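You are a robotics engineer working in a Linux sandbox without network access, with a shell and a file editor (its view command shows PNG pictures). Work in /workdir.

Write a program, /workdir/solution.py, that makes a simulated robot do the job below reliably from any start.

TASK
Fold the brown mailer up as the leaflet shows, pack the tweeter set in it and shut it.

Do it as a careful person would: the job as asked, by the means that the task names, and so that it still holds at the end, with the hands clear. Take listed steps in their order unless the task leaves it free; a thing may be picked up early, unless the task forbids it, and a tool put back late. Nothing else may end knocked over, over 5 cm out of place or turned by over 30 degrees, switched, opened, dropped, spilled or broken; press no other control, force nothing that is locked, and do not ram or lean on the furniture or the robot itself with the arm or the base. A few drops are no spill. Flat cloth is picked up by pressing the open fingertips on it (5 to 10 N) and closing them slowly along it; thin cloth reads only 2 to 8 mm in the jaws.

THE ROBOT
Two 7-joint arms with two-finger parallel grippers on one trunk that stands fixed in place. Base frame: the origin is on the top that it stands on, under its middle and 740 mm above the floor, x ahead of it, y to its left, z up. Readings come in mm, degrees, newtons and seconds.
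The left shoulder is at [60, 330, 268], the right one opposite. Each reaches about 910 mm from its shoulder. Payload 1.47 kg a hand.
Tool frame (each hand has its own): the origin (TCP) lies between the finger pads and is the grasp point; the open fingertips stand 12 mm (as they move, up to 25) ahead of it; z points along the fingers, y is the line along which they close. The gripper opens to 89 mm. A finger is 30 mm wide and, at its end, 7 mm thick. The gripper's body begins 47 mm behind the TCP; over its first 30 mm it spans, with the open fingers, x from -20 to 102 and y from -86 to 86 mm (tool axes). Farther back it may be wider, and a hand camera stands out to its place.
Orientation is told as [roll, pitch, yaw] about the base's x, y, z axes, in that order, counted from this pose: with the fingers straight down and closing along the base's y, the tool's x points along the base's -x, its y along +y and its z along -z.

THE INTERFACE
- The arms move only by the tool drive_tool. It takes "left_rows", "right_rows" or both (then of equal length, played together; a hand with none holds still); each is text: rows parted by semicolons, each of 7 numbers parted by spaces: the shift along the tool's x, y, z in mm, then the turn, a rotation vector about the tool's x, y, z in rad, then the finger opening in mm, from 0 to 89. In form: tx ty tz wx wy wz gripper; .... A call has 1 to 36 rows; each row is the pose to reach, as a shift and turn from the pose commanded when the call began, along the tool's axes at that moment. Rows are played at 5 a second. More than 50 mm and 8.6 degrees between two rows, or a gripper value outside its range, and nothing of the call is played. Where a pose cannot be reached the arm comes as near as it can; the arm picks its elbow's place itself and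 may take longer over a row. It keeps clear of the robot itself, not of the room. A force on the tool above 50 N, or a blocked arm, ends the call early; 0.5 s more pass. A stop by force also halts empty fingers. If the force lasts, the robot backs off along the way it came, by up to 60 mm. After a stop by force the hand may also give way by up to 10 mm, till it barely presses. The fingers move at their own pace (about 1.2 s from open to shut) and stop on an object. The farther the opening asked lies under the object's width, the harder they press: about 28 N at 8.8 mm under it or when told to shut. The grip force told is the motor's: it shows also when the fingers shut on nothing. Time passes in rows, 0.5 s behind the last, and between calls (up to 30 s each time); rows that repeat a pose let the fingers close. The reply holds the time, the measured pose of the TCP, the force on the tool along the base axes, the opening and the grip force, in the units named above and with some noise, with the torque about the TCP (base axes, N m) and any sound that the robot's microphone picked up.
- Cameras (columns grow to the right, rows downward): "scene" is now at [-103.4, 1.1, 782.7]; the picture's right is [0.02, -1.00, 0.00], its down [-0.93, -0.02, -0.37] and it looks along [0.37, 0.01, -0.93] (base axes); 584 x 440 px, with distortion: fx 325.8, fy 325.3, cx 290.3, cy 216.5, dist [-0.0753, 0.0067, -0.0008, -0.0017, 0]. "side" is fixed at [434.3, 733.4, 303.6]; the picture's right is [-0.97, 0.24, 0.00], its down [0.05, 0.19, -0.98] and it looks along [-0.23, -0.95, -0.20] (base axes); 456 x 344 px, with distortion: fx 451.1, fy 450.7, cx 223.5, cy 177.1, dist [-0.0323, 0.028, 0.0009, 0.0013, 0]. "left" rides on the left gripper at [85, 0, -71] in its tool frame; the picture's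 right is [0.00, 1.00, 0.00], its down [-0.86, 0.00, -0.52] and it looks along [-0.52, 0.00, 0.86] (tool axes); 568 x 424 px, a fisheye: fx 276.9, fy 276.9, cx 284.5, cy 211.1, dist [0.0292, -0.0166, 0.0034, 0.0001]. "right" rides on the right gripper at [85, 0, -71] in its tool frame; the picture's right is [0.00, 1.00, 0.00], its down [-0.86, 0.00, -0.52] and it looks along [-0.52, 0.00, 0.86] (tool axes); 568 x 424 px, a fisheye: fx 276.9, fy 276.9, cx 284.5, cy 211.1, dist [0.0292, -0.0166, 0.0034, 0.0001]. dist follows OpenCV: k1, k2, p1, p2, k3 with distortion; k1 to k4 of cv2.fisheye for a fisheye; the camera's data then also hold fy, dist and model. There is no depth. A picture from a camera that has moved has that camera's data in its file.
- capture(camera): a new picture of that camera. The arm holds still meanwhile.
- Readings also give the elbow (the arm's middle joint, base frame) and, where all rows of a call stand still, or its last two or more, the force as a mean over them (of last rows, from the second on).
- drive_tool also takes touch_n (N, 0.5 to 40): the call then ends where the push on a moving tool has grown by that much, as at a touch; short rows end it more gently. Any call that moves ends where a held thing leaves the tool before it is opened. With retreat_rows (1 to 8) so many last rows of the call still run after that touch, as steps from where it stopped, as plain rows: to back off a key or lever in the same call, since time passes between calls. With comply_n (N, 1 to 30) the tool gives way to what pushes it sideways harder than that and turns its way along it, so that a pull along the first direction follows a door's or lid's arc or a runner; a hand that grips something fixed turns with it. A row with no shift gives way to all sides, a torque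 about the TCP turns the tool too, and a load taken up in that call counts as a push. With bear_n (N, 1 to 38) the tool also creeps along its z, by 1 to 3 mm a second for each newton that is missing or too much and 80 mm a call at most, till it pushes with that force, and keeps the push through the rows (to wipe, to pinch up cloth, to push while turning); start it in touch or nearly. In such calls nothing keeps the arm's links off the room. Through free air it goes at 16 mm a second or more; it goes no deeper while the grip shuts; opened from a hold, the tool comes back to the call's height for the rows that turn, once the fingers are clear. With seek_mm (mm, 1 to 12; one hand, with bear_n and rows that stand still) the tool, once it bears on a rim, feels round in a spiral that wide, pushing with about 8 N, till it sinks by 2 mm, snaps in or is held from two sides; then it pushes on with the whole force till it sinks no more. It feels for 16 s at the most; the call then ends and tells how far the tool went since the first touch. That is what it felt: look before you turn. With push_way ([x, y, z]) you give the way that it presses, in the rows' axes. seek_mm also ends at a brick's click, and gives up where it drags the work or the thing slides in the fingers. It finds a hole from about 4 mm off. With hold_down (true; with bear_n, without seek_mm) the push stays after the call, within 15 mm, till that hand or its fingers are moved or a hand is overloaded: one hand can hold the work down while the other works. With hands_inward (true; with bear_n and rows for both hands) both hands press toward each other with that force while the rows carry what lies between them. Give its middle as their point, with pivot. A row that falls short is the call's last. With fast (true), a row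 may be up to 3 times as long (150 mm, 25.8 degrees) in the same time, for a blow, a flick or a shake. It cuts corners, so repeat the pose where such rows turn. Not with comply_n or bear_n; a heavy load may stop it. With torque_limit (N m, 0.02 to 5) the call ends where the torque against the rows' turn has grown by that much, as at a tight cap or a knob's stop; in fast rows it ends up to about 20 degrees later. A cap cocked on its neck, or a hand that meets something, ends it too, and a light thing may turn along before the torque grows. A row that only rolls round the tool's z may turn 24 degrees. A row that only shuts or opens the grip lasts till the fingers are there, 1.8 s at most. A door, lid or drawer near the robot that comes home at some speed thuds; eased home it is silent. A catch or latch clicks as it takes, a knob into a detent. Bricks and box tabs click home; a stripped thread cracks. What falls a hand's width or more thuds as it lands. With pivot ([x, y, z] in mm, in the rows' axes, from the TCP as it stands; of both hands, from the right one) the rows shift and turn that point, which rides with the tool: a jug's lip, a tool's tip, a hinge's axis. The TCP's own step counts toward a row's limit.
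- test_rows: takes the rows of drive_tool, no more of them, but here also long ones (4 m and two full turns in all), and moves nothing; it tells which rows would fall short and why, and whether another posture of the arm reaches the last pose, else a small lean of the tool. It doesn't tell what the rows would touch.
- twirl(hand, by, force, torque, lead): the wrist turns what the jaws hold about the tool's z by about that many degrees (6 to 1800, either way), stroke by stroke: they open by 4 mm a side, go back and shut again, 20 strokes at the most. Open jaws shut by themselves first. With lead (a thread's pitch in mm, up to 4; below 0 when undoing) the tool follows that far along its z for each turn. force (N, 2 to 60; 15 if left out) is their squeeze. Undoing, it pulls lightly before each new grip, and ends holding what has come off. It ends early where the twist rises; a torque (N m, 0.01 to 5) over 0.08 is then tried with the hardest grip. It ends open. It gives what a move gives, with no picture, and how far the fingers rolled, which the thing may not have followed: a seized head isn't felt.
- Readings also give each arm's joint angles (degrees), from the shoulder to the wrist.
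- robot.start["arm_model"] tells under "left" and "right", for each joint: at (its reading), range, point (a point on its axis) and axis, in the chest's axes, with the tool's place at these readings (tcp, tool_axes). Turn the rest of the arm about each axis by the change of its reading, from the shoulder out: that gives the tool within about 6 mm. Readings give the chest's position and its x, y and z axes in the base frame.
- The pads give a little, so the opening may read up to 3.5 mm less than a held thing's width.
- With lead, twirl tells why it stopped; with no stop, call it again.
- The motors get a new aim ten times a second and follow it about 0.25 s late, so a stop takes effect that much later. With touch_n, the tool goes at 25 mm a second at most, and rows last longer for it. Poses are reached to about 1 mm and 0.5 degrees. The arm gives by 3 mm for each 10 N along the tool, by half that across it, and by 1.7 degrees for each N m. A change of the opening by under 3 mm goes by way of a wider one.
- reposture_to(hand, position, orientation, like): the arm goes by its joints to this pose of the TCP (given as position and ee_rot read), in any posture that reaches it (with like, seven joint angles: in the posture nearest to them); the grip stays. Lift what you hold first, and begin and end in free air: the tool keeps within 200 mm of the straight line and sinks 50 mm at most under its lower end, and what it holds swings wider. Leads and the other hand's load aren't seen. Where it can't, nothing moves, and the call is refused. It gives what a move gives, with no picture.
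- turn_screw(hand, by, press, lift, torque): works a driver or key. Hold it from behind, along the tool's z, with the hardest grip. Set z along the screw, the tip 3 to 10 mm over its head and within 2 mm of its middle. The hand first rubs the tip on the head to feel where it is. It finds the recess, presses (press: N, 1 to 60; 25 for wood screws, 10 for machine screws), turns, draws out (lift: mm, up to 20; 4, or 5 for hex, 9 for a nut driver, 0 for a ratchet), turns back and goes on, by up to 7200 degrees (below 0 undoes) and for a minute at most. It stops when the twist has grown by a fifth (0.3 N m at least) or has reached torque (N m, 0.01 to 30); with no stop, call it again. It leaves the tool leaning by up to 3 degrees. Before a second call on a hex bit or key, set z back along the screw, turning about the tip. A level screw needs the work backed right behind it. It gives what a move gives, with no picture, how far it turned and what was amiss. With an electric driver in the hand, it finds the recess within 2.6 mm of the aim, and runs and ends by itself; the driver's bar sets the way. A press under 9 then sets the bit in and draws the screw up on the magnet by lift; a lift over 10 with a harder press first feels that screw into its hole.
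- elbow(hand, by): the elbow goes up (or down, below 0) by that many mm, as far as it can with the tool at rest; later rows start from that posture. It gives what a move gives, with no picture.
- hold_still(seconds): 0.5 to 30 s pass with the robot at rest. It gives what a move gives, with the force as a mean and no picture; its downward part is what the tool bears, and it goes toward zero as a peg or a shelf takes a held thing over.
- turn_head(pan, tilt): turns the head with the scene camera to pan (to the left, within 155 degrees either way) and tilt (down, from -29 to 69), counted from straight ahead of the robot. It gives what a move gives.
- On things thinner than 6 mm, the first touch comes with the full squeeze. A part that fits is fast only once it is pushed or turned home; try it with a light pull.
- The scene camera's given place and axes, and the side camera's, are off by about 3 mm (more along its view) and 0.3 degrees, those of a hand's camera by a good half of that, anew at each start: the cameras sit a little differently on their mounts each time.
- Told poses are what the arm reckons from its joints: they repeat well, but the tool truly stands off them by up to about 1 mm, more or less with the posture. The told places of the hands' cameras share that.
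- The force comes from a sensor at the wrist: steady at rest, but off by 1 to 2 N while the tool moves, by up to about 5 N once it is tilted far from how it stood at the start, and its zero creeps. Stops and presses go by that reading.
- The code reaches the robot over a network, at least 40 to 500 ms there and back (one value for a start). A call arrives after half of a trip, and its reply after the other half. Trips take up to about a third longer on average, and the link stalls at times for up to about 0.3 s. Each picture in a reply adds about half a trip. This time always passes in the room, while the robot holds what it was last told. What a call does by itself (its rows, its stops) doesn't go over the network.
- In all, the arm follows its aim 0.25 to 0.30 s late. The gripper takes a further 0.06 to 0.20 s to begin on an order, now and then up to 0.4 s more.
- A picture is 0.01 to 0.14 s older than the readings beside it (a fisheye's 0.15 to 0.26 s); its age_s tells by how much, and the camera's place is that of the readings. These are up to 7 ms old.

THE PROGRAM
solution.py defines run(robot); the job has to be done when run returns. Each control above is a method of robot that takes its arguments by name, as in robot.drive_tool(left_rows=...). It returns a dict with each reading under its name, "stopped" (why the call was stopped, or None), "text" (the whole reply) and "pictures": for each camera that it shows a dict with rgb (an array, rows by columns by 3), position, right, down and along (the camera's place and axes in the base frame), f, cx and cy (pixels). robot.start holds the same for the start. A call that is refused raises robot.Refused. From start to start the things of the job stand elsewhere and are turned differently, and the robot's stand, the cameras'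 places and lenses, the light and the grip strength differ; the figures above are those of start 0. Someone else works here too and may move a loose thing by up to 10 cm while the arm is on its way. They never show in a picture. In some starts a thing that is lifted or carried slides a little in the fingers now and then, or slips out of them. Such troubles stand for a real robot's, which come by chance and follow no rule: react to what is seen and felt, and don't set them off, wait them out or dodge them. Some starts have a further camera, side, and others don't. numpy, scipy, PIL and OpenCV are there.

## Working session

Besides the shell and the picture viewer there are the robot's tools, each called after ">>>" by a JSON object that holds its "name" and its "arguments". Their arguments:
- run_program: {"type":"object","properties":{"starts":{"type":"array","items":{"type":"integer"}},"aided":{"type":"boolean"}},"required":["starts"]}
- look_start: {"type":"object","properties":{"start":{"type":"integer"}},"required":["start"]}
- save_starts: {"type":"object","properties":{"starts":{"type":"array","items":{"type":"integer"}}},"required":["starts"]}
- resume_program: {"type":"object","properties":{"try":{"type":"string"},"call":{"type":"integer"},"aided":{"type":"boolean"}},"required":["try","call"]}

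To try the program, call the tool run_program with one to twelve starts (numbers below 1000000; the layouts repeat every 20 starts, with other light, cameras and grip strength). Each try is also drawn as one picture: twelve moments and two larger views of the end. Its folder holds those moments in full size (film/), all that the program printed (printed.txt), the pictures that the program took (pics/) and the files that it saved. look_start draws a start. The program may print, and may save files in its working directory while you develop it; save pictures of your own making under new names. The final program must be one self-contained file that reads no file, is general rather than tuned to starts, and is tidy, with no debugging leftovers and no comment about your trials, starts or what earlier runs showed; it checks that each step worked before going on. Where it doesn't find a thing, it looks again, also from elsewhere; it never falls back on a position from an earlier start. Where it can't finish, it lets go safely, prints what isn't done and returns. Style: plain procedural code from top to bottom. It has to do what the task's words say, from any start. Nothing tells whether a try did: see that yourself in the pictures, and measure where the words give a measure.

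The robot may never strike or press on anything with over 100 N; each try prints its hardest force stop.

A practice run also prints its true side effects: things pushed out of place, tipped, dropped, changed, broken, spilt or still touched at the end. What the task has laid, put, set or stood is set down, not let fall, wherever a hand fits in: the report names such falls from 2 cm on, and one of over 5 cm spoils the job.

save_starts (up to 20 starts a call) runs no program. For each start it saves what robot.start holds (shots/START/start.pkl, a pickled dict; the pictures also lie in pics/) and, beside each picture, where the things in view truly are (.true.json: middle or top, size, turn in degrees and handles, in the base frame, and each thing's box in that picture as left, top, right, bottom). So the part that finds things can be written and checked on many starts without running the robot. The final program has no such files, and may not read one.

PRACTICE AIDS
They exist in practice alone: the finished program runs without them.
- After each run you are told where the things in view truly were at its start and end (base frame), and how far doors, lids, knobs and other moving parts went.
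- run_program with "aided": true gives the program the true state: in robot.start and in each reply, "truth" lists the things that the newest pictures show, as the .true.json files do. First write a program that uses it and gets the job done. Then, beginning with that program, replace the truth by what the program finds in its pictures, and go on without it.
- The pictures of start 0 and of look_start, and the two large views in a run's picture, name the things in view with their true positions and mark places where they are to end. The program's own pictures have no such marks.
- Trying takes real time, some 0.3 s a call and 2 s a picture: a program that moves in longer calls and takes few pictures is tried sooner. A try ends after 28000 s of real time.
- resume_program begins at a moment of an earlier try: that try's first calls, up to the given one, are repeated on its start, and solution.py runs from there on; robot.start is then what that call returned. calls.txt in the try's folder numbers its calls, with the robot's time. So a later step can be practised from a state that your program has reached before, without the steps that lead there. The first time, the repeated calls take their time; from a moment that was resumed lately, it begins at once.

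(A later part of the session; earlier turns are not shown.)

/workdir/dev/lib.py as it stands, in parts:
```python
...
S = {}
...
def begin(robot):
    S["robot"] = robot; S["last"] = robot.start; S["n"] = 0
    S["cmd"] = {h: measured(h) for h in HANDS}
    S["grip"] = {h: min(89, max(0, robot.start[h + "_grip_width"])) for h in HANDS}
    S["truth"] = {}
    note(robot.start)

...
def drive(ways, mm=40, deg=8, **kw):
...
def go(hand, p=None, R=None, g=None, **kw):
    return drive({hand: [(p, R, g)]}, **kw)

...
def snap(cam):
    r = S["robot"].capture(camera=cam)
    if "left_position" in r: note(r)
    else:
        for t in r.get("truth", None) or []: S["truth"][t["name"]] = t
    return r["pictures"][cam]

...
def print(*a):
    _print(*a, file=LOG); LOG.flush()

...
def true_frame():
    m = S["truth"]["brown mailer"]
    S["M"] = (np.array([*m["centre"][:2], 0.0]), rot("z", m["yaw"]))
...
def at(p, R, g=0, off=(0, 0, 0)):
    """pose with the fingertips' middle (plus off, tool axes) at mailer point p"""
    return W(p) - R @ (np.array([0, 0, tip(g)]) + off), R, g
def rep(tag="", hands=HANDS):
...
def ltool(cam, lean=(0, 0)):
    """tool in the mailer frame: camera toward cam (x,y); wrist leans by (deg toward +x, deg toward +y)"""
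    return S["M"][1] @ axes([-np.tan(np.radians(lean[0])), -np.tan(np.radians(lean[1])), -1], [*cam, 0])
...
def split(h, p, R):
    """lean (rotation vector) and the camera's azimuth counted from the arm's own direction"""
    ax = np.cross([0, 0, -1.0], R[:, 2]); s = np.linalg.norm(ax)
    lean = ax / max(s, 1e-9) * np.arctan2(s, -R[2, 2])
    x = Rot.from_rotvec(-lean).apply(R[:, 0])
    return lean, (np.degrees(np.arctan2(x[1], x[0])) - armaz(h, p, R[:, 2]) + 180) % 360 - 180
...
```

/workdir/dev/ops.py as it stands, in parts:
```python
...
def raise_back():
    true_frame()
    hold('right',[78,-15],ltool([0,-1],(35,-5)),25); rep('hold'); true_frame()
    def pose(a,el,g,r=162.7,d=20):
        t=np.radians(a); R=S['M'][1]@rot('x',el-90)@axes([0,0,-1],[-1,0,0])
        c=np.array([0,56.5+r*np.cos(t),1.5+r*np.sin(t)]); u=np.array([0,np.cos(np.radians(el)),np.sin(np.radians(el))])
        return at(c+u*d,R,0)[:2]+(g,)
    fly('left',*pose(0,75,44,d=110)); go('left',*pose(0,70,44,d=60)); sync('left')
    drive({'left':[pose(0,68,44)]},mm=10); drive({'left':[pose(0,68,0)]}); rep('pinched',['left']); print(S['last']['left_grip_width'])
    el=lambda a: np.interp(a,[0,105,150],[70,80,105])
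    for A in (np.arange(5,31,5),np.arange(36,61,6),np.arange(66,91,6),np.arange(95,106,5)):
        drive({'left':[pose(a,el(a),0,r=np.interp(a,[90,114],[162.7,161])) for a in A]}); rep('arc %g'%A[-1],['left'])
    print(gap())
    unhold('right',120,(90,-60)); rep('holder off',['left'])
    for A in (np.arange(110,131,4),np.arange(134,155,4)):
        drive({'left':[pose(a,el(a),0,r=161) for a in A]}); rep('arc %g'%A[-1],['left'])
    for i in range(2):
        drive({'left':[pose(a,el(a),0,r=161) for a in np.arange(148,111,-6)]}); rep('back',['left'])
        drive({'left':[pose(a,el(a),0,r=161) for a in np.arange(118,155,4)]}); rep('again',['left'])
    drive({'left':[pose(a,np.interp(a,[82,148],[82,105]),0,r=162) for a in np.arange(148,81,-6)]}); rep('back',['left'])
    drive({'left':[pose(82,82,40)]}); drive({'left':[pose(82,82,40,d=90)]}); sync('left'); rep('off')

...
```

```bash
cd /workdir; cat dev/geo.py; cat dev/kin.py; cat dev/cam.py; cat dev/lg; cat dev/mont.py; ls runs
```

```text
"""offline clearance checks"""
import numpy as np, itertools
from scipy.spatial.transform import Rotation as Rot
from kin import fk, natural
def tip(g):
    s = (g / 2 - 9) / 55
    return 12 + 55 * np.sqrt(1 - s * s) - 42.0
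def rot(axis, deg):
    return Rot.from_rotvec(np.eye(3)["xyz".index(axis)] * np.radians(deg)).as_matrix()
def boxes(g):
    t = tip(g); B = []
    for s in (-1, 1):
        def yb(a, b): return sorted([s * a, s * b])
        B.append(("tip", (-15, 15), yb(g/2, g/2+7), (t-19, t)))
        B.append(("fing", (-15, 15), yb(g/2, g/2+11.5), (t-46, t-19)))
        B.append(("link", (-15, 15), yb(0 if g < 20 else g/2, g/2+20), (t-60, t-46)))
        B.append(("link2", (-15, 15), yb(0 if g < 20 else 20, g/2+44), (t-80, t-63)))
    B += [("body", (-22, 28), (-50, 50), (-80, -45)), ("body2", (-33, 35), (-46, 46), (-150, -80)), ("rear", (-58, -33), (-18, 18), (-118, -80)),
          ("cam", (78, 108), (-14, 14), (-97, -67)), ("stalk", (35, 85), (-8, 8), (-125, -90)), ("flange", (-37, 37), (-37, 45), (-188, -150)), ("l6", (-42, 42), (-42, 42), (-298, -188))]
    return [(n, np.array([np.mean(x), np.mean(y), np.mean(z)]), np.array([np.ptp(x), np.ptp(y), np.ptp(z)]) / 2) for n, x, y, z in B]
def surf(c, h, step=6):
    ax = [np.linspace(-a, a, max(2, int(2 * a / step) + 2)) for a in h]
    P = np.array(np.meshgrid(*ax)).reshape(3, -1).T
    return P[(np.abs(np.abs(P) - h) < 1e-9).any(1)] + c
_c = {}
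def cloud(p, R, g):
    k = round(g)
    if k not in _c: _c[k] = np.vstack([surf(c, h, 5 if h.max() < 30 else 10) for n, c, h in boxes(k)])
    return _c[k] @ R.T + p
def dist(P, p, R, g, skip=()):
    Q = (P - p) @ R; best = (1e9, "")
    for n, c, h in boxes(g):
        if n in skip: continue
        d = np.abs(Q - c) - h
        v = (np.linalg.norm(np.maximum(d, 0), axis=1) + np.minimum(d.max(1), 0)).min()
        best = min(best, (round(float(v), 1), n))
    return best
def mast():
    P = []
    for z in np.arange(0, 600, 8):
        r = 50 if z < 60 else 20
        P += [[-103 * z / 783 + r * np.cos(a), r * np.sin(a), z] for a in np.arange(0, 6.28, .25)]
    P += list(surf(np.array([35, 0, 80]), np.array([35, 25, 10])))
    for y in (-330, 330):
        for z in np.arange(0, 320, 10):
            r = 63 if z < 15 else 50
            P += [[60 + r * np.cos(a), y + r * np.sin(a), z] for a in np.arange(0, 6.28, .2)]
    return np.array(P)
MAST = mast()
import cv2
def fill(poly, step=4):
    poly = np.array(poly, np.float32); lo, hi = poly.min(0), poly.max(0)
    P = [(x, y) for x in np.arange(lo[0], hi[0], step) for y in np.arange(lo[1], hi[1], step) if cv2.pointPolygonTest(poly, (float(x), float(y)), False) >= 0]
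    for a, b in zip(poly, np.roll(poly, -1, 0)):
        P += [a + (b - a) * u for u in np.linspace(0, 1, int(np.linalg.norm(b - a) / 2) + 2)]
    return np.c_[np.array(P), np.full(len(P), 1.5)]
def rect(x0, x1, y0, y1): return [(x0, y0), (x1, y0), (x1, y1), (x0, y1)]
PAN = {"base": (None, None, None, rect(-98.3, 98.3, -56.5, 56.5)),
       "FW": ("base", (0, -56.5), (-1, 0), rect(-95, 95, -109.7, -56.5)), "BW": ("base", (0, 56.5), (1, 0), rect(-95, 95, 56.5, 109.3)),
       "LID": ("BW", (0, 109.3), (1, 0), rect(-87, 87, 109.3, 219.2)),
       "TF": ("LID", (0, 219.2), (1, 0), [(-82.5, 219.2), (82.5, 219.2), (82.5, 248), (77, 260), (65, 265), (-65, 265), (-77, 260), (-82.5, 248)])}
for s, c in ((1, "r"), (-1, "l")):
    m = lambda L: [(s * x, y) for x, y in L]
    PAN[c + "fe"] = ("FW", (95 * s, 0), (0, -s), m([(95, -58), (147.5, -58), (147.5, -90), (124, -104), (95, -106)]))
    PAN[c + "be"] = ("BW", (95 * s, 0), (0, -s), m([(95, 58), (147.5, 58), (147.5, 90), (124, 104), (95, 106)]))
    PAN[c + "o"] = ("base", (98.3 * s, 0), (0, -s), m(rect(98.3, 151.3, -56, 56)))
    PAN[c + "t"] = (c + "o", (151.3 * s, 0), (0, -s), m(rect(151.3, 158, -53.5, 53.5)))
    PAN[c + "i"] = (c + "t", (158 * s, 0), (0, -s), m([(158, -53), (208.5, -50.5), (208.5, 50.5), (158, 53)]))
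    PAN[c + "w"] = ("LID", (87 * s, 0), (0, -s), m([(87, 111), (100, 116), (122, 138), (132, 158), (132, 196), (87, 215)]))
FILL = {k: fill(v[3]) for k, v in PAN.items()}
def folded(P, name, A):
    P = np.array(P, float)
    while PAN[name][0]:
        par, o, ax, _ = PAN[name]; o = np.array([*o, 1.5])
        P = (P - o) @ Rot.from_rotvec(np.array([*ax, 0]) * np.radians(A.get(name, 0))).as_matrix().T + o
        name = par
    return P
def card(A, station):
    return {k: folded(FILL[k], k, A) @ rot("z", station[2]).T + [station[0], station[1], 0] for k in PAN}
def check(tag, poses, A=None, station=None, skip=(), ik=True):
    out = tag + ":"
    for h, (p, R, g) in poses.items():
        C = cloud(p, R, g)
        out += " %s[mast %s" % (h[0], dist(MAST, p, R, g)[0])
        out += " z%.0f" % cloud(p, R, g)[((C - p) @ R)[:, 2] < tip(g) - 45][:, 2].min()
        out += " x%.0f" % (C[:, 0] - 0.3 * C[:, 2])[C[:, 2] < 280].max()
        if ik:
            q, e = natural(h, p, R); out += " J4=%.0f J6=%.0f J7=%.0f%s" % (q[3], q[5], q[6], " FAIL" if e > 0.01 else "")
        if A is not None:
            D = sorted((dist(P, p, R, g), k) for k, P in card(A, station).items() if k not in skip and P[:, 2].max() > 5)
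            out += " " + " ".join("%s-%s %.0f" % (k, d[1], d[0] - 1.5) for d, k in D[:3] if d[0] < 25)
        out += "]"
    if len(poses) == 2: out += " hands %s" % (dist(cloud(*poses["left"]), *poses["right"]),)
    print(out)
import numpy as np
from scipy.spatial.transform import Rotation as Rot
LO = np.array([-175, -116, -175, -3, -175, -95, -175.0])
HI = np.array([175, 118, 175, 181, 175, 178, 175.0])
LINKS = np.array([[0, 0, 0], [0, 0, 0], [0, 0, 293], [52.5, 0, 0], [-77.5, 0, 342.5], [0, 0, 0], [-76, 0, 97], [0, 0, 149.8]], float)
def fk(hand, q):
    s = -1.0 if hand == "left" else 1.0
    p = np.array([60.0, -330.0 * s, 268.0]); R = np.eye(3)
    pts = np.zeros((7, 3)); axs = np.zeros((7, 3)); frames=[]
    for j, a in enumerate(np.radians(q)):
        p = p + R @ LINKS[j]
        pts[j] = p
        if j % 2 == 0:
            c, n = np.cos(a * s), np.sin(a * s)
            axs[j] = R[:, 2] * s
            R = R @ np.array([[c, -n, 0], [n, c, 0], [0, 0, 1]])
        else:
            c, n = np.cos(a), np.sin(a)
            axs[j] = R[:, 1]
            R = R @ np.array([[c, 0, n], [0, 1, 0], [-n, 0, c]])
        frames.append(R)
    return p + R @ LINKS[7], R * [-1, -1, 1], pts, axs, frames
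def ik(hand, p, R, q0, pull=0.3, iters=60):
    q = np.array(q0, float)
    for it in range(iters):
        p1, R1, pts, axs, _ = fk(hand, q)
        e = np.r_[(p - p1) / 300, Rot.from_matrix(R @ R1.T).as_rotvec()]
        J = np.vstack([np.cross(axs, p1 - pts).T / 300, axs.T])
        Ji = J.T @ np.linalg.inv(J @ J.T + 1e-4 * np.eye(6))
        u = (q - (LO + HI) / 2) / ((HI - LO) / 2)
        g = -np.radians(q) * [0, 0, 1, 0, 0.3, 0, 0] - 3 * u ** 9
        dq = Ji @ e + (np.eye(7) - Ji @ J) @ g * (pull if it < iters - 8 else 0)
        dq *= min(1, 0.35 / (np.abs(dq).max() + 1e-9))
        q = np.clip(q + np.degrees(dq), LO + 1, HI - 1)
        if np.abs(dq).max() < 2e-4 and np.abs(e).max() < 1e-3: break
    return q, float(np.linalg.norm(e))
def natural(hand, p, R):
    s = -1.0 if hand == "left" else 1.0
    w = p - R[:, 2] * 247
    az = np.degrees(np.arctan2(w[1] + 330 * s, w[0] - 60)) * s
    best = None
    for q7 in (-120, 0, 120):
        q, e = ik(hand, p, R, [az, -15, 0, 125, 0, 70, q7])
        u = (q - (LO + HI) / 2) / ((HI - LO) / 2)
        c = e * 1000 + (q[2] / 90) ** 2 + 0.3 * (q[4] / 90) ** 2 + (u ** 8).sum()
        if best is None or c < best[0]: best = (c, q, e)
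    return best[1], best[2]
import numpy as np, cv2, json
def load(path):
    d=json.load(open(path.replace('.png','.json'))); d['rgb']=cv2.imread(path)[:,:,::-1].copy(); return d
def project(pic,P):
    P=np.asarray(P,float); d=P-np.array(pic['position'],float)
    x,y,z=d@np.array(pic['right']),d@np.array(pic['down']),d@np.array(pic['along'])
    k=list(pic.get('dist') or [0]*5); fy=pic.get('fy',pic['f'])
    if pic.get('model')=='fisheye':
        r=np.hypot(x,y)+1e-9; t=np.arctan2(r,z); t2=t*t
        s=t*(1+t2*(k[0]+t2*(k[1]+t2*(k[2]+t2*k[3]))))/r
        u,v=x*s,y*s; ok=t<1.25
    else:
        zz=np.maximum(z,1e-3); a,b=x/zz,y/zz; r2=a*a+b*b; g=1+r2*(k[0]+r2*(k[1]+r2*k[4]))
        u=a*g+2*k[2]*a*b+k[3]*(r2+2*a*a); v=b*g+k[2]*(r2+2*b*b)+2*k[3]*a*b; ok=(z>0)&(r2<2.0)
    return np.stack([np.where(ok,u*pic['f']+pic['cx'],-1e3),np.where(ok,v*fy+pic['cy'],-1e3)],-1)
def ortho(pic,c,yaw,x0,x1,y0,y1,res=0.5,z=3):
    a=np.radians(yaw); X,Y=np.meshgrid(np.arange(x0,x1,res),np.arange(y1,y0,-res))
    P=np.stack([c[0]+X*np.cos(a)-Y*np.sin(a),c[1]+X*np.sin(a)+Y*np.cos(a),X*0+z],-1)
    uv=project(pic,P).astype(np.float32)
    return cv2.remap(pic['rgb'],uv[...,0],uv[...,1],cv2.INTER_CUBIC)
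def grid(im,x0,x1,y0,y1,res,step=20):
    im=im.copy()
    for x in np.arange(np.ceil(x0/step)*step,x1,step):
        cv2.putText(im,'%d'%x,(int((x-x0)/res)-10,12),0,0.35,(255,255,0))
        for y in np.arange(np.ceil(y0/step)*step,y1,step):
            cv2.circle(im,(int((x-x0)/res),int((y1-y)/res)),1,(255,0,0) if x and y else (0,0,255),-1)
    for y in np.arange(np.ceil(y0/step)*step,y1,step):
        cv2.putText(im,'%d'%y,(0,int((y1-y)/res)+4),0,0.35,(255,255,0))
    return im
#!/bin/bash
# dev/lg [from-pattern]
f=$(/workdir/dev/last)
sed -n "/${1:-.}/,\$p" $f/log.txt | grep -v '^repose' | sed -E 's/\.0,/,/g; s/ +/ /g; s/\[ /[/g; s/ tilt0//; s/ \| $//; s/ [a-zA-Z]+=-?[01](\.[0-9])?( |$)/ /g; s/ [a-zA-Z]+=-?[01](\.[0-9])?( |$)/ /g' | cut -c1-${2:-220}; tail -1 $f/calls.txt | cut -c1-60; tail -3 $f/printed.txt | cut -c1-200; date +%H:%M
import sys
from PIL import Image, ImageDraw
# usage: mont.py cols scale files...
cols=int(sys.argv[1]); sc=float(sys.argv[2]); fs=sys.argv[3:]
ims=[Image.open(f).convert('RGB') for f in fs]
W=int(max(i.size[0] for i in ims)*sc); H=int(max(i.size[1] for i in ims)*sc)
M=Image.new('RGB',(W*cols,H*((len(ims)+cols-1)//cols)))
for k,(f,i) in enumerate(zip(fs,ims)):
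    i=i.resize((int(i.size[0]*sc),int(i.size[1]*sc)),Image.LANCZOS)
    ImageDraw.Draw(i).text((3,3),f.split('/')[-1],fill=(255,255,0))
    M.paste(i,((k%cols)*W,(k//cols)*H))
M.save('/workdir/v.png')
002_start3
003_start4
004_start17
005_start17
006_start4
007_start4
008_start17
009_start17
010_start17
011_start16
012_start4
013_start4
014_start7
015_start7
016_start7
017_start7
018_start7
019_start7
020_start7
021_start7
022_start7
023_start7
024_start7
025_start7
026_start7
027_start7
028_start7
029_start7
030_start7
031_start7
```

```bash
cd /workdir; ls runs/031_start7 runs/031_start7/film; cat runs/031_start7/log.txt | cut -c1-260; tail -40 runs/031_start7/calls.txt | cut -c1-150; ls start0/pics
```

```text
runs/031_start7:
calls.txt
film
film.png
log.txt
printed.txt
solution.py
trace.txt

runs/031_start7/film:
00_298s.png
01_315s.png
02_315s.png
03_332s.png
04_332s.png
05_350s.png
06_350s.png
07_369s.png
08_369s.png
09_390s.png
10_390s.png
11_409s.png
   push 11.3  R tip=[223.3  -0.4   1. ] F=[11.6  2.2  3.6] | M=[229.0, 48.0, 2.0] -91 tilt0 FW=83.2 BW=76.8 lfe=-11.8 rfe=81.5 lbe=-1 rbe=83.6 lt=0.8 | 
 lift 5 P=10.7  R tip=[222.4  -1.7   8.8] F=[11.   1.9 -0.1] | M=[229.0, 49.0, 2.0] -91 tilt0 FW=83.2 BW=76.7 lfe=-11.8 rfe=81.5 lbe=-1 rbe=83.6 lt=0.8 ro=1.5 rt=2.6 ri=2.5 | 
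 lift 11 P=9.0  R tip=[219.6  -1.5  21. ] F=[9.2 0.9 0.8] | M=[229.0, 49.0, 2.0] -91 tilt0 FW=83.2 BW=76.7 lfe=-11.8 rfe=81.5 lbe=-1 rbe=83.6 lt=0.8 rt=10.5 ri=10.4 | 
 lift 17 P=7.1  R tip=[215.8  -1.4  31.8] F=[7.3 0.3 0.9] | M=[229.0, 49.0, 2.0] -91 tilt0 FW=83.2 BW=76.7 lfe=-11.8 rfe=81.5 lbe=-1 rbe=83.6 lt=0.8 ro=3.1 rt=13.8 ri=13.4 | 
 lift 24 P=5.6  R tip=[209.5  -1.1  43.6] F=[ 5.7 -0.5  1.2] | M=[229.0, 49.0, 2.0] -91 tilt0 FW=83.2 BW=76.7 lfe=-11.8 rfe=81.5 lbe=-1 rbe=83.6 lt=0.8 ro=5.9 rt=20.8 ri=15 | 
 low  R tip=[231.7  -0.1   1.4] F=[ 0.5  0.1 -0.4] | M=[229.0, 49.0, 2.0] -91 tilt0 FW=83.2 BW=76.7 lfe=-11.8 lbe=-1 rbe=83.6 lt=0.8 rt=3.7 ri=-1.1 LID=8.1 | 
   push 6.3  R tip=[222.9  -0.6   0.8] F=[6.6 2.2 0.6] | M=[229.0, 49.0, 2.0] -91 tilt0 FW=83.2 BW=76.7 lfe=-11.8 rfe=81.5 lbe=-1 rbe=83.6 lt=0.8 rt=3.6 ri=-1.2 | 
 lift 12 P=8.3  R tip=[221.5  -0.9  12. ] F=[8.6 1.  0.3] | M=[229.0, 49.0, 2.0] -91 tilt0 FW=83.2 BW=76.7 lfe=-11.7 rfe=81.5 lbe=-1 rbe=83.6 lt=0.8 rt=9.8 ri=4 | 
 lift 20 P=6.6  R tip=[216.7  -0.8  26.9] F=[6.9 1.  0.8] | M=[229.0, 49.0, 2.0] -91 tilt0 FW=83.2 BW=76.7 lfe=-11.7 rfe=81.5 lbe=-1 rbe=83.6 lt=0.8 ro=1.5 rt=16.9 ri=10.4 | 
 lift 32 P=4.5  R tip=[206.9  -0.7  48. ] F=[ 4.8 -0.1  0.7] | M=[229.0, 49.0, 2.0] -91 tilt0 FW=83.2 BW=76.7 lfe=-11.7 rfe=81.5 lbe=-1 rbe=83.6 lt=0.8 ro=10.1 rt=21.8 ri=13.4 | 
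 lift 48 P=1.7  R tip=[186.3  -0.3  72.5] F=[ 2.4 -0.4 -0.1] | M=[229.0, 49.0, 2.0] -91 tilt0 FW=83.2 BW=76.7 lfe=-11.7 rfe=81.5 lbe=-1 rbe=83.6 lt=0.8 ro=23.3 rt=30.8 ri=12.6 | 
 lift 66 P=0.9  R tip=[157.3  -0.8  90.4] F=[ 1.9  0.2 -0.2] | M=[229.0, 49.0, 2.0] -91 tilt0 FW=83.2 BW=76.7 lfe=-11.7 rfe=81.5 lbe=-1 rbe=83.6 lt=0.8 ro=40.6 rt=35.9 ri=11.8 | 
 push (100, 86, 1)  R tip=[107.3  -0.4  85.4] F=[1.2 0.  0.1] | M=[229.0, 49.0, 2.0] -91 tilt0 FW=81.3 BW=76 lfe=-11.7 rfe=87.3 lbe=-1 rbe=86.4 lt=0.8 ro=79.9 rt=25.5 ri=5.2 | 
 push (72, 76)  R tip=[79.4 -0.1 76. ] F=[2.7 0.8 0.8] | M=[229.0, 49.0, 2.0] -91 tilt0 FW=81.1 BW=75.9 lfe=-11.7 rfe=104.4 lbe=-1 rbe=98.7 lt=0.8 ro=92.3 rt=36.7 ri=9.8 LID=8 | 
 push (62, 58)  R tip=[68.9 -0.1 59.3] F=[2.8 0.3 3.4] | M=[229.0, 49.0, 2.0] -91 tilt0 FW=80.9 BW=77.1 lfe=-11.7 rfe=111 lbe=-1 rbe=105.9 lt=0.8 ro=93.2 rt=67.1 ri=17.1 LID=8 | 
 open  R tip=[98.3 -0.2 64.5] F=[0.4 1.1 0.7] | M=[229.0, 49.0, 2.0] -91 tilt0 FW=80.9 BW=77.3 lfe=-11.7 rfe=89.4 lbe=-1 rbe=93.1 lt=0.8 ro=89.2 rt=58.4 ri=10.2 | 
 roll (62, 50, 50) g=49.9  R tip=[93.   0.  55.8] F=[ 0.3 -0.3  1.9] | M=[229.0, 49.0, 2.0] -91 tilt0 FW=80.9 BW=77.4 lfe=-11.7 rfe=88.7 lbe=-1 rbe=91.7 lt=0.8 ro=86.4 rt=71.1 ri=16.8 | 
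 roll (63, 42, 42) g=42.5  R tip=[89.8  0.5 48.7] F=[-0.1 -1.6  3.7] | M=[230.0, 49.0, 2.0] -91 tilt0 FW=80.9 BW=77.9 lfe=-11.7 rfe=88.7 lbe=-1 rbe=92 lt=0.8 ro=86.5 rt=68.7 ri=36 | 
 roll (66, 34, 36) g=36.1  R tip=[89.5  0.8 38.4] F=[-0.3  0.7  2.9] | M=[230.0, 49.0, 2.0] -91 tilt0 FW=80.9 BW=78.3 lfe=-11.7 rfe=88.9 lbe=-1 rbe=88.7 lt=0.8 ro=87.1 rt=63.5 ri=67 | 
 roll (70, 26, 28) g=28.8  R tip=[88.6  0.8 30.6] F=[-1.9  1.1  3.7] | M=[230.0, 49.0, 2.0] -91 tilt0 FW=80.9 BW=78.5 lfe=-11.7 rfe=89.1 lbe=-1 rbe=89 lt=0.8 ro=88 rt=59.9 ri=86.8 | 
 roll (74, 20, 22) g=22.9  R tip=[88.2  1.5 24.1] F=[-3.4  1.2  4.3] | M=[230.0, 49.0, 2.0] -91 tilt0 FW=80.9 BW=79 lfe=-11.7 rfe=89.2 lbe=-1 rbe=89.1 lt=0.8 ro=88.6 rt=57.3 ri=99.4 | 
 roll (78, 16, 16) g=18.7  R tip=[89.8  1.5 21.3] F=[-2.5 -0.5  9.1] | M=[230.0, 49.0, 2.0] -91 tilt0 FW=80.9 BW=79.5 lfe=-11.7 rfe=89.3 lbe=-1 rbe=89.4 lt=0.8 ro=89.1 rt=57.1 ri=106.8 | 
 roll (80, 14, 10) g=14.3  R tip=[91.8  1.5 16.9] F=[ 4.4  1.5 10.4] | M=[230.0, 49.0, 2.0] -91 tilt0 FW=81.1 BW=80.5 lfe=-11.7 rfe=89.5 lbe=-1 rbe=89.7 lt=0.8 ro=89.7 rt=59.3 ri=112.6 | 
 roll (81, 14, 4) g=9.2  R tip=[93.9  1.5 15.8] F=[11.5  3.2 11.1] | M=[230.0, 49.0, 2.0] -91 tilt0 FW=81.5 BW=81.4 lfe=-11.7 rfe=90 lbe=-1 rbe=90 lt=0.8 ro=90.5 rt=60.5 ri=119 | 
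 opened  R tip=[93.9  1.6 16.9] F=[-0.4  0.1  0.1] | M=[230.0, 49.0, 2.0] -91 tilt0 FW=81.6 BW=81.6 lfe=-11.7 rfe=89.2 lbe=-1 rbe=89.2 lt=0.8 ro=88.6 rt=56.5 ri=101.5 | 
 off  R tip=[ 89.8  -0.5 104.3] F=[ 0.3  0.  -0.6] | M=[230.0, 49.0, 2.0] -91 tilt0 FW=81.6 BW=76.8 lfe=-11.7 rfe=81.6 lbe=-1 rbe=83.7 lt=0.8 ro=50.5 rt=37.4 ri=65.3 LID=7.9 | 
196 350.2 s drive_tool
197 351.2 s drive_tool
198 353.0 s drive_tool
199 354.5 s drive_tool
200 355.3 s drive_tool
201 358.3 s drive_tool
202 359.3 s drive_tool
203 360.1 s drive_tool
204 362.6 s drive_tool
205 364.0 s drive_tool
206 365.0 s drive_tool
207 366.0 s drive_tool
208 367.0 s drive_tool
209 368.2 s drive_tool
210 369.4 s drive_tool
211 370.6 s drive_tool
212 372.0 s drive_tool
213 373.0 s drive_tool
214 375.9 s drive_tool
215 376.9 s drive_tool
216 377.9 s drive_tool
217 379.1 s drive_tool
218 380.4 s drive_tool
219 382.4 s drive_tool
220 384.6 s drive_tool
221 387.0 s drive_tool
222 390.0 s drive_tool
223 391.4 s drive_tool
224 392.6 s drive_tool
225 395.6 s drive_tool
226 396.8 s drive_tool
227 398.0 s drive_tool
228 399.2 s drive_tool
229 400.4 s drive_tool
230 401.6 s drive_tool
231 402.6 s drive_tool
232 404.2 s drive_tool
233 405.8 s drive_tool
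234 407.6 s drive_tool
235 408.8 s drive_tool
000_left.json
000_left.png
000_right.json
000_right.png
000_scene.json
000_scene.png
000_side.json
000_side.png
```

View /workdir/start0/pics/000_scene.png

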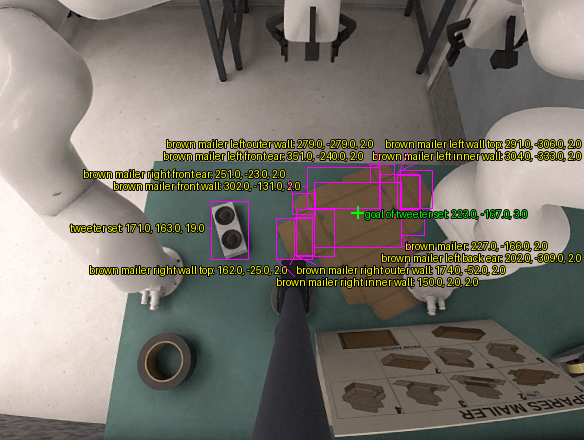

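```bash
cd /workdir; cat > solution.py <<'EOF'
import sys; sys.path.insert(0,'/workdir/dev')
from ops import *
from lib import print
def straddle(s,xi,xo,z,lean=0):
    g=xo-xi; R=ltool([0,-1],(lean*s,0))
    return at([s*(xi+xo)/2,0,z+g/2*np.sin(np.radians(lean))],R,g)
def run(robot):
    begin(robot); true_frame(); h='right'; s=1
    S['grip'][h]=0
    drive({h:[straddle(s,69,69+g,58,g/5) for g in range(5,61,5)]}); rep('open',[h])
    for q in ((69,119,50,12),(70,112,42,12),(73,109,34,10),(77,105,28,8),(81,103,25,5),(86,102,24,2),(92,98,24,0),(92,98,20,0),(92,98,16,0),(92,98,12,0),(92,98,8,0),(92,98,5,0),(92,98,2,0)):
        r=drive({h:[straddle(s,*q)]*2},mm=5); rep('roll %s g=%.1f gf=%.1f'%(q,r[h+'_grip_width'],r[h+'_gripper_force']),[h])
        print([l for l in r['text'].split('\n') if 'sound' in l or 'click' in l], [k for k in r if 'sound' in k])
        if r['stopped']: break
    snap('right'); snap('scene'); snap('left')
    drive({h:[(None,None,40)]}); rep('opened',[h])
    go(h,S['cmd'][h][0]+[0,0,90]); rep('off',[h])
    snap('right')
EOF
sed -n 220,226p runs/031_start7/calls.txt; tail -14 runs/031_start7/trace.txt | head -4 | cut -c1-100
```

```text
220 384.6 s drive_tool
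221 387.0 s drive_tool
222 390.0 s drive_tool
223 391.4 s drive_tool
224 392.6 s drive_tool
225 395.6 s drive_tool
226 396.8 s drive_tool
t=390.0  R [107.3  -0.4  85.4] F[1.2 0.  0.1] g0  M=[229.0, 49.0, 2.0] -91 tilt0 FW=81.3 BW=76 lfe=-
t=391.4  R [79.4 -0.1 76. ] F[2.7 0.8 0.8] g0  M=[229.0, 49.0, 2.0] -91 tilt0 FW=81.1 BW=75.9 lfe=-1
t=392.6  R [68.9 -0.1 59.3] F[2.8 0.3 3.4] g0  M=[229.0, 49.0, 2.0] -91 tilt0 FW=80.9 BW=77.1 lfe=-1
t=395.6  R [98.3 -0.2 64.5] F[0.4 1.1 0.7] g60  M=[229.0, 49.0, 2.0] -91 tilt0 FW=80.9 BW=77.3 lfe=-
```

>>> {"name": "resume_program", "arguments": {"try": "031_start7", "call": 224, "aided": true}}

```text
start 7: the program ran to its end; ended at 413 s after 20 calls; force stops 0; side effects: pk mailer is still touched; picture: runs/032_start7/film.png
truly, at the start (base frame, mm): brown mailer middle [246.0, -151.0, 2.0], turned 79.0 degrees; tweeter set middle [205.0, 242.0, 19.0], turned 65.0 degrees; brown mailer inside top [242.0, -150.0, 3.0], turned 79.0 degrees; brown mailer right inner wall middle [280.0, 30.0, 2.0], turned to 0.0 degrees (shut 90.0, open 0.0); brown mailer left front ear middle [305.0, -283.0, 2.0], turned to -0.0 degrees (shut 90.0, open 0.0); brown mailer right wall top middle [275.0, 1.0, 2.0], turned to 0.0 degrees (shut 90.0, open 0.0); brown mailer right front ear middle [349.0, -48.0, 2.0], turned to -0.0 degrees (shut 90.0, open 0.0); brown mailer right outer wall middle [269.0, -28.0, 2.0], turned to -0.0 degrees (shut 90.0, open 0.0); brown mailer front wall middle [328.0, -166.0, 2.0], turned to 0.0 degrees (shut 90.0, open 0.0); brown mailer left wall top middle [218.0, -303.0, 2.0], turned to 0.0 degrees (shut 90.0, open 0.0); brown mailer left outer wall middle [224.0, -274.0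, 2.0], turned to -0.0 degrees (shut 90.0, open 0.0); brown mailer left inner wall middle [213.0, -332.0, 2.0], turned to 0.0 degrees (shut 90.0, open 0.0); brown mailer right back ear middle [188.0, -18.0, 2.0], turned to 0.0 degrees (shut 90.0, open 0.0); brown mailer left back ear middle [144.0, -254.0, 2.0], turned to 0.0 degrees (shut 90.0, open 0.0); brown mailer right lid wing middle [103.0, -16.0, 2.0], turned to 0.0 degrees (shut 90.0, open 0.0); brown mailer back wall middle [165.0, -136.0, 2.0], turned to -0.0 degrees (shut 90.0, open 0.0)
truly, at the end (base frame, mm): brown mailer middle [230.0, 49.0, 2.0], turned -91.0 degrees; tweeter set middle [232.0, 331.0, 19.0], turned 180.0 degrees; brown mailer inside top [234.0, 48.0, 3.0], turned -91.0 degrees; brown mailer right inner wall middle [228.0, -59.0, 59.0], turned to 69.3 degrees (shut 90.0, open 0.0); brown mailer left outer wall middle [232.0, 174.0, 2.0], turned to 0.3 degrees (shut 90.0, open 0.0); brown mailer right lid wing middle [301.0, -59.0, 109.0], turned to 0.3 degrees (shut 90.0, open 0.0); brown mailer left front ear middle [167.0, 169.0, 26.0], turned to -11.7 degrees (shut 90.0, open 0.0); brown mailer right wall top middle [227.0, -83.0, 46.0], turned to 37.8 degrees (shut 90.0, open 0.0); brown mailer front wall middle [170.0, 50.0, 27.0], turned to 81.8 degrees (shut 90.0, open 0.0); brown mailer right front ear middle [192.0, -49.0, 30.0], turned to 81.6 degrees (shut 90.0, open 0.0); brown mailer left back ear middle [295.0, 167.0, 26.0], turned to -1.0 degrees (shut 90.0, open 0.0); brown mailer right outer wall middle [227.0, -67.0, 22.0], turned to 50.9 degrees (shut 90.0, open 0.0); brown mailer left wall top middle [233.0, 203.0, 2.0], turned to 0.8 degrees (shut 90.0, open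 0.0); brown mailer back wall middle [292.0, 47.0, 27.0], turned to 76.8 degrees (shut 90.0, open 0.0); brown mailer lid middle [303.0, 47.0, 108.0], turned to 7.9 degrees (shut 90.0, open 0.0); brown mailer left inner wall middle [233.0, 233.0, 3.0], turned to 0.2 degrees (shut 90.0, open 0.0)
truly, parts that move: brown mailer right inner wall turns from 90 (shut) to 0 (open) degrees: 0 at the start, -1.2 to 120.2 on the way, 69.3 at the end; brown mailer left front ear turns from 90 (shut) to 0 (open) degrees: -0 at the start, -11.8 to -0 on the way, -11.7 at the end; brown mailer right wall top turns from 90 (shut) to 0 (open) degrees: 0 at the start, 0 to 73 on the way, 37.8 at the end; brown mailer right front ear turns from 90 (shut) to 0 (open) degrees: -0 at the start, -0 to 111 on the way, 81.6 at the end; brown mailer right outer wall turns from 90 (shut) to 0 (open) degrees: -0 at the start, -0 to 93.2 on the way, 50.9 at the end; brown mailer front wall turns from 90 (shut) to 0 (open) degrees: 0 at the start, 0 to 83.3 on the way, 81.8 at the end; brown mailer left wall top turns from 90 (shut) to 0 (open) degrees: 0 at the start, 0 to 0.8 on the way, 0.8 at the end; brown mailer left outer wall turns from 90 (shut) to 0 (open) degrees: -0 at the start, -0 to 0.3 on the way, 0.3 at the end
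```

```bash
cd /workdir; dev/lg . 300
```

```text
 open R tip=[98.6 -0. 63.1] F=[0.1 0.2 1. ] | M=[229, 49, 2.0] -91 FW=80.9 BW=77.3 lfe=-11.7 rfe=89.3 rbe=93.3 ro=88.9 rt=60.8 ri=10.6
 roll (69, 119, 50, 12) g=50.4 R tip=[93.7 0.1 54.6] F=[0.3 -1.3 2. ] | M=[229, 49, 2.0] -91 FW=80.9 BW=77.5 lfe=-11.7 rfe=88.7 rbe=93.2 ro=86.6 rt=73 ri=17.1
[] []
 roll (70, 112, 42, 12) g=43.1 R tip=[89.9 1.3 47. ] F=[-0.5 -0. 3.9] | M=[230, 49, 2.0] -91 FW=80.9 BW=77.8 lfe=-11.7 rfe=89.1 rbe=94.4 ro=88.1 rt=66.5 ri=40.3
[] []
 roll (73, 109, 34, 10) g=36.7 R tip=[89.8 0.8 37.2] F=[-0.5 -0. 2.9] | M=[230, 49, 2.0] -91 FW=80.9 BW=78.1 lfe=-11.7 rfe=89 rbe=89.6 ro=87.7 rt=62.1 ri=69.6
[] []
 roll (77, 105, 28, 8) g=28.4 gf=2.1 R tip=[89.3 1.2 30.2] F=[-1.9 0.9 3.8] | M=[230, 49, 2.0] -91 FW=80.9 BW=78.4 lfe=-11.7 rfe=89.1 rbe=89 ro=88 rt=58.9 ri=87.6
[] []
 roll (81, 103, 25, 5) g=22.9 R tip=[89.1 1.3 28. ] F=[-3.5 -0.6 4.7] | M=[230, 49, 2.0] -91 FW=80.9 BW=78.7 lfe=-11.7 rfe=89.2 rbe=89.1 ro=88.5 rt=57 ri=97
[] []
 roll (86, 102, 24, 2) g=19.6 gf=6.7 R tip=[90.6 1.3 26. ] F=[-3.6 0.2 4.1] | M=[230, 49, 2.0] -91 FW=80.9 BW=79.2 lfe=-11.7 rfe=89.3 rbe=89.2 ro=89 rt=55.7 ri=104.8
[] []
 roll (92, 98, 24, 0) g=16.1 gf=14.1 R tip=[92.3 1.3 25.1] F=[-2.5 0.9 4.4] | M=[230, 49, 2.0] -91 FW=80.9 BW=79.7 lfe=-11.7 rfe=89.4 rbe=89.5 ro=89.4 rt=55.7 ri=111.4
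[] []
 roll (92, 98, 20, 0) g=10.3 gf=8.8 R tip=[94.3 1.4 22.4] F=[3.7 0.8 9.9] | M=[230, 49, 2.0] -91 FW=81.3 BW=80.8 lfe=-11.7 rfe=89.9 rbe=90.1 ro=90.4 rt=58.1 ri=119.2
[] []
 roll (92, 98, 16, 0) g=9.2 gf=7.6 R tip=[95.2 1.3 16.8] F=[3. 1.4 7.3] | M=[230, 49, 2.0] -91 FW=81.4 BW=81.2 lfe=-11.7 rfe=90 rbe=90 ro=90.5 rt=59.2 ri=120.2
[] []
 roll (92, 98, 12, 0) g=9.2 gf=7.0 R tip=[95. 1.1 13.3] F=[2.6 1.1 7.5] | M=[230, 49, 2.0] -91 FW=81.5 BW=81.4 lfe=-11.7 rfe=89.9 rbe=90 ro=90.5 rt=60 ri=119.5
[] []
 roll (92, 98, 8, 0) g=9.2 gf=7.5 R tip=[95.2 1.1 9. ] F=[2.2 1.8 7.4] | M=[230, 49, 2.0] -91 FW=81.6 BW=81.5 lfe=-11.7 rfe=90 rbe=90 ro=90.5 rt=60.4 ri=119.1
[] []
 roll (92, 98, 5, 0) g=9.2 gf=7.2 R tip=[95. 0.9 5.7] F=[2.6 1.2 7.5] | M=[230, 49, 2.0] -91 FW=81.7 BW=81.6 lfe=-11.7 rfe=90 rbe=90 ro=90.4 rt=60.6 ri=118.9
[] []
 roll (92, 98, 2, 0) g=9.2 gf=7.3 R tip=[95.1 0.6 3.3] F=[4.6 -0.6 11. ] | M=[230, 49, 2.0] -91 FW=81.7 BW=81.7 lfe=-11.7 rfe=90 rbe=90 ro=90.4 rt=60.8 ri=118.7
[] []
 opened R tip=[95.1 0.5 4.3] F=[-0.4 -0.1 -0.8] | M=[230, 49, 2.0] -91 FW=81.8 BW=81.7 lfe=-11.7 rfe=89.3 ro=88.8 rt=57.3 ri=103.8
 off R tip=[95.7 0.5 91.3] F=[0.2 0.2 -0.5] | M=[230, 49, 2.0] -91 FW=81.8 BW=76.8 lfe=-11.7 rfe=81.6 ro=50.9 rt=37.8 ri=69.4 LID=7.9
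244 413.3 s capture
21:28
```

```bash
cd /workdir; ls runs/032_start7/pics; python3 dev/mont.py 2 1.3 runs/032_start7/pics/*.png
```

```text
289_right.json
289_right.png
290_scene.json
290_scene.png
291_left.json
291_left.png
294_right.json
294_right.png
```

View /workdir/v.png

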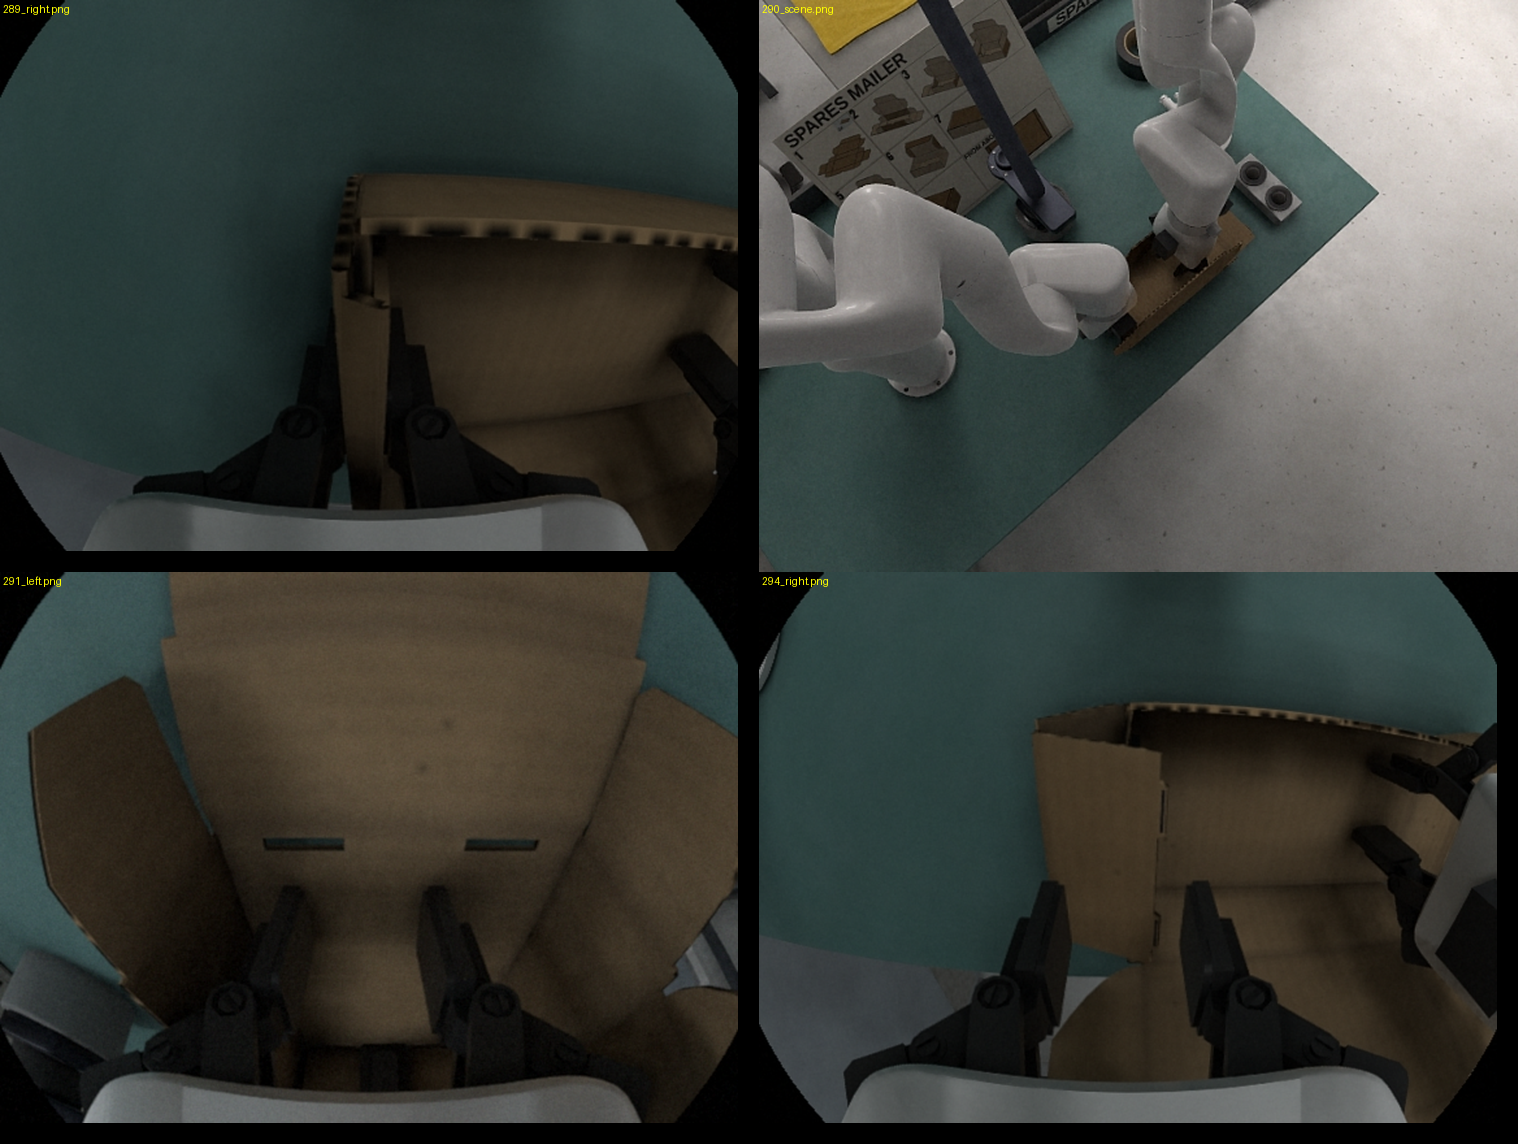

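```bash
cd /workdir; cat > solution.py <<'EOF'
import sys; sys.path.insert(0,'/workdir/dev')
from ops import *
from lib import print
def straddle(s,xi,xo,z,lean=0):
    g=xo-xi; R=ltool([0,-1],(lean*s,0))
    return at([s*(xi+xo)/2,0,z-g/2*np.sin(np.radians(lean))],R,g)
def run(robot):
    begin(robot); true_frame(); h='right'; s=1
    S['grip'][h]=0
    drive({h:[straddle(s,69,69,66,0),straddle(s,75,85,68,5),straddle(s,82,104,68,10)]},mm=5); rep('open',[h])
    for q in ((83,104,60,10),(83,103,54,10),(83,102,50,10),(83,102,46,10),(83,102,42,8),(83,102,36,6),(83,102,28,4),(84,102,20,2),(87,102,14,0),(91,101,14,0),(92,98,14,0),(95,95,14,0),(95,95,9,0)):
        r=drive({h:[straddle(s,*q)]*2},mm=5); rep('roll %s g=%.1f gf=%.1f'%(q,r[h+'_grip_width'],r[h+'_gripper_force']),[h])
        x=[l for l in r['text'].split('\n') if 'sound' in l or 'click' in l]
        if x: print(x, [k for k in r if 'sound' in k])
        if r['stopped']: break
    drive({h:[(None,None,40)]}); rep('opened',[h])
    go(h,S['cmd'][h][0]+[0,0,90]); rep('off',[h])
    snap('right')
EOF
```

```text
(no output)
```

>>> {"name": "resume_program", "arguments": {"try": "031_start7", "call": 224, "aided": true}}

```text
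start 7: the program ran to its end; ended at 407 s after 10 calls; force stops 1, the hardest at 52 N; side effects: pk mailer is still touched; picture: runs/033_start7/film.png
truly, at the start (base frame, mm): brown mailer middle [246.0, -151.0, 2.0], turned 79.0 degrees; tweeter set middle [205.0, 242.0, 19.0], turned 65.0 degrees; brown mailer inside top [242.0, -150.0, 3.0], turned 79.0 degrees; brown mailer right inner wall middle [280.0, 30.0, 2.0], turned to 0.0 degrees (shut 90.0, open 0.0); brown mailer left front ear middle [305.0, -283.0, 2.0], turned to -0.0 degrees (shut 90.0, open 0.0); brown mailer right wall top middle [275.0, 1.0, 2.0], turned to 0.0 degrees (shut 90.0, open 0.0); brown mailer right front ear middle [349.0, -48.0, 2.0], turned to -0.0 degrees (shut 90.0, open 0.0); brown mailer right outer wall middle [269.0, -28.0, 2.0], turned to -0.0 degrees (shut 90.0, open 0.0); brown mailer front wall middle [328.0, -166.0, 2.0], turned to 0.0 degrees (shut 90.0, open 0.0); brown mailer left wall top middle [218.0, -303.0, 2.0], turned to 0.0 degrees (shut 90.0, open 0.0); brown mailer left outer wall middle [224.0, -274.0, 2.0], turned to -0.0 degrees (shut 90.0, open 0.0); brown mailer left inner wall middle [213.0, -332.0, 2.0], turned to 0.0 degrees (shut 90.0, open 0.0); brown mailer right back ear middle [188.0, -18.0, 2.0], turned to 0.0 degrees (shut 90.0, open 0.0); brown mailer left back ear middle [144.0, -254.0, 2.0], turned to 0.0 degrees (shut 90.0, open 0.0); brown mailer right lid wing middle [103.0, -16.0, 2.0], turned to 0.0 degrees (shut 90.0, open 0.0); brown mailer back wall middle [165.0, -136.0, 2.0], turned to -0.0 degrees (shut 90.0, open 0.0)
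truly, at the end (base frame, mm): brown mailer middle [230.0, 49.0, 2.0], turned -91.0 degrees; tweeter set middle [232.0, 331.0, 19.0], turned 180.0 degrees; brown mailer inside top [234.0, 49.0, 3.0], turned -91.0 degrees; brown mailer left outer wall middle [232.0, 174.0, 2.0], turned to 0.3 degrees (shut 90.0, open 0.0); brown mailer left front ear middle [166.0, 169.0, 26.0], turned to -11.7 degrees (shut 90.0, open 0.0); brown mailer front wall middle [169.0, 50.0, 27.0], turned to 80.8 degrees (shut 90.0, open 0.0); brown mailer left back ear middle [295.0, 167.0, 26.0], turned to -1.0 degrees (shut 90.0, open 0.0); brown mailer left wall top middle [233.0, 204.0, 2.0], turned to 0.8 degrees (shut 90.0, open 0.0); brown mailer right lid wing middle [302.0, -59.0, 109.0], turned to 0.3 degrees (shut 90.0, open 0.0); brown mailer back wall middle [292.0, 48.0, 27.0], turned to 76.8 degrees (shut 90.0, open 0.0); brown mailer right inner wall middle [227.0, -77.0, 76.0], turned to 5.7 degrees (shut 90.0, open 0.0); brown mailer tuck flap middle [313.0, 47.0, 185.0], turned to -6.2 degrees (shut 90.0, open 0.0); brown mailer left inner wall middle [233.0, 233.0, 2.0], turned to 0.2 degrees (shut 90.0, open 0.0); brown mailer left lid wing middle [305.0, 154.0, 109.0], turned to 0.3 degrees (shut 90.0, open 0.0); brown mailer right wall top middle [227.0, -82.0, 47.0], turned to 41.2 degrees (shut 90.0, open 0.0); brown mailer lid middle [303.0, 47.0, 108.0], turned to 7.9 degrees (shut 90.0, open 0.0)
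truly, parts that move: brown mailer right inner wall turns from 90 (shut) to 0 (open) degrees: 0 at the start, 0 to 17.3 on the way, 5.7 at the end; brown mailer left front ear turns from 90 (shut) to 0 (open) degrees: -0 at the start, -11.7 to -0 on the way, -11.7 at the end; brown mailer right wall top turns from 90 (shut) to 0 (open) degrees: 0 at the start, 0 to 76.6 on the way, 41.2 at the end; brown mailer right front ear turns from 90 (shut) to 0 (open) degrees: -0 at the start, -0 to 123.1 on the way, 102.9 at the end; brown mailer right outer wall turns from 90 (shut) to 0 (open) degrees: -0 at the start, -0 to 94 on the way, 92.2 at the end; brown mailer front wall turns from 90 (shut) to 0 (open) degrees: 0 at the start, 0 to 81.3 on the way, 80.8 at the end; brown mailer left wall top turns from 90 (shut) to 0 (open) degrees: 0 at the start, 0 to 0.8 on the way, 0.8 at the end; brown mailer left outer wall turns from 90 (shut) to 0 (open) degrees: -0 at the start, -0 to 0.3 on the way, 0.3 at the end
```

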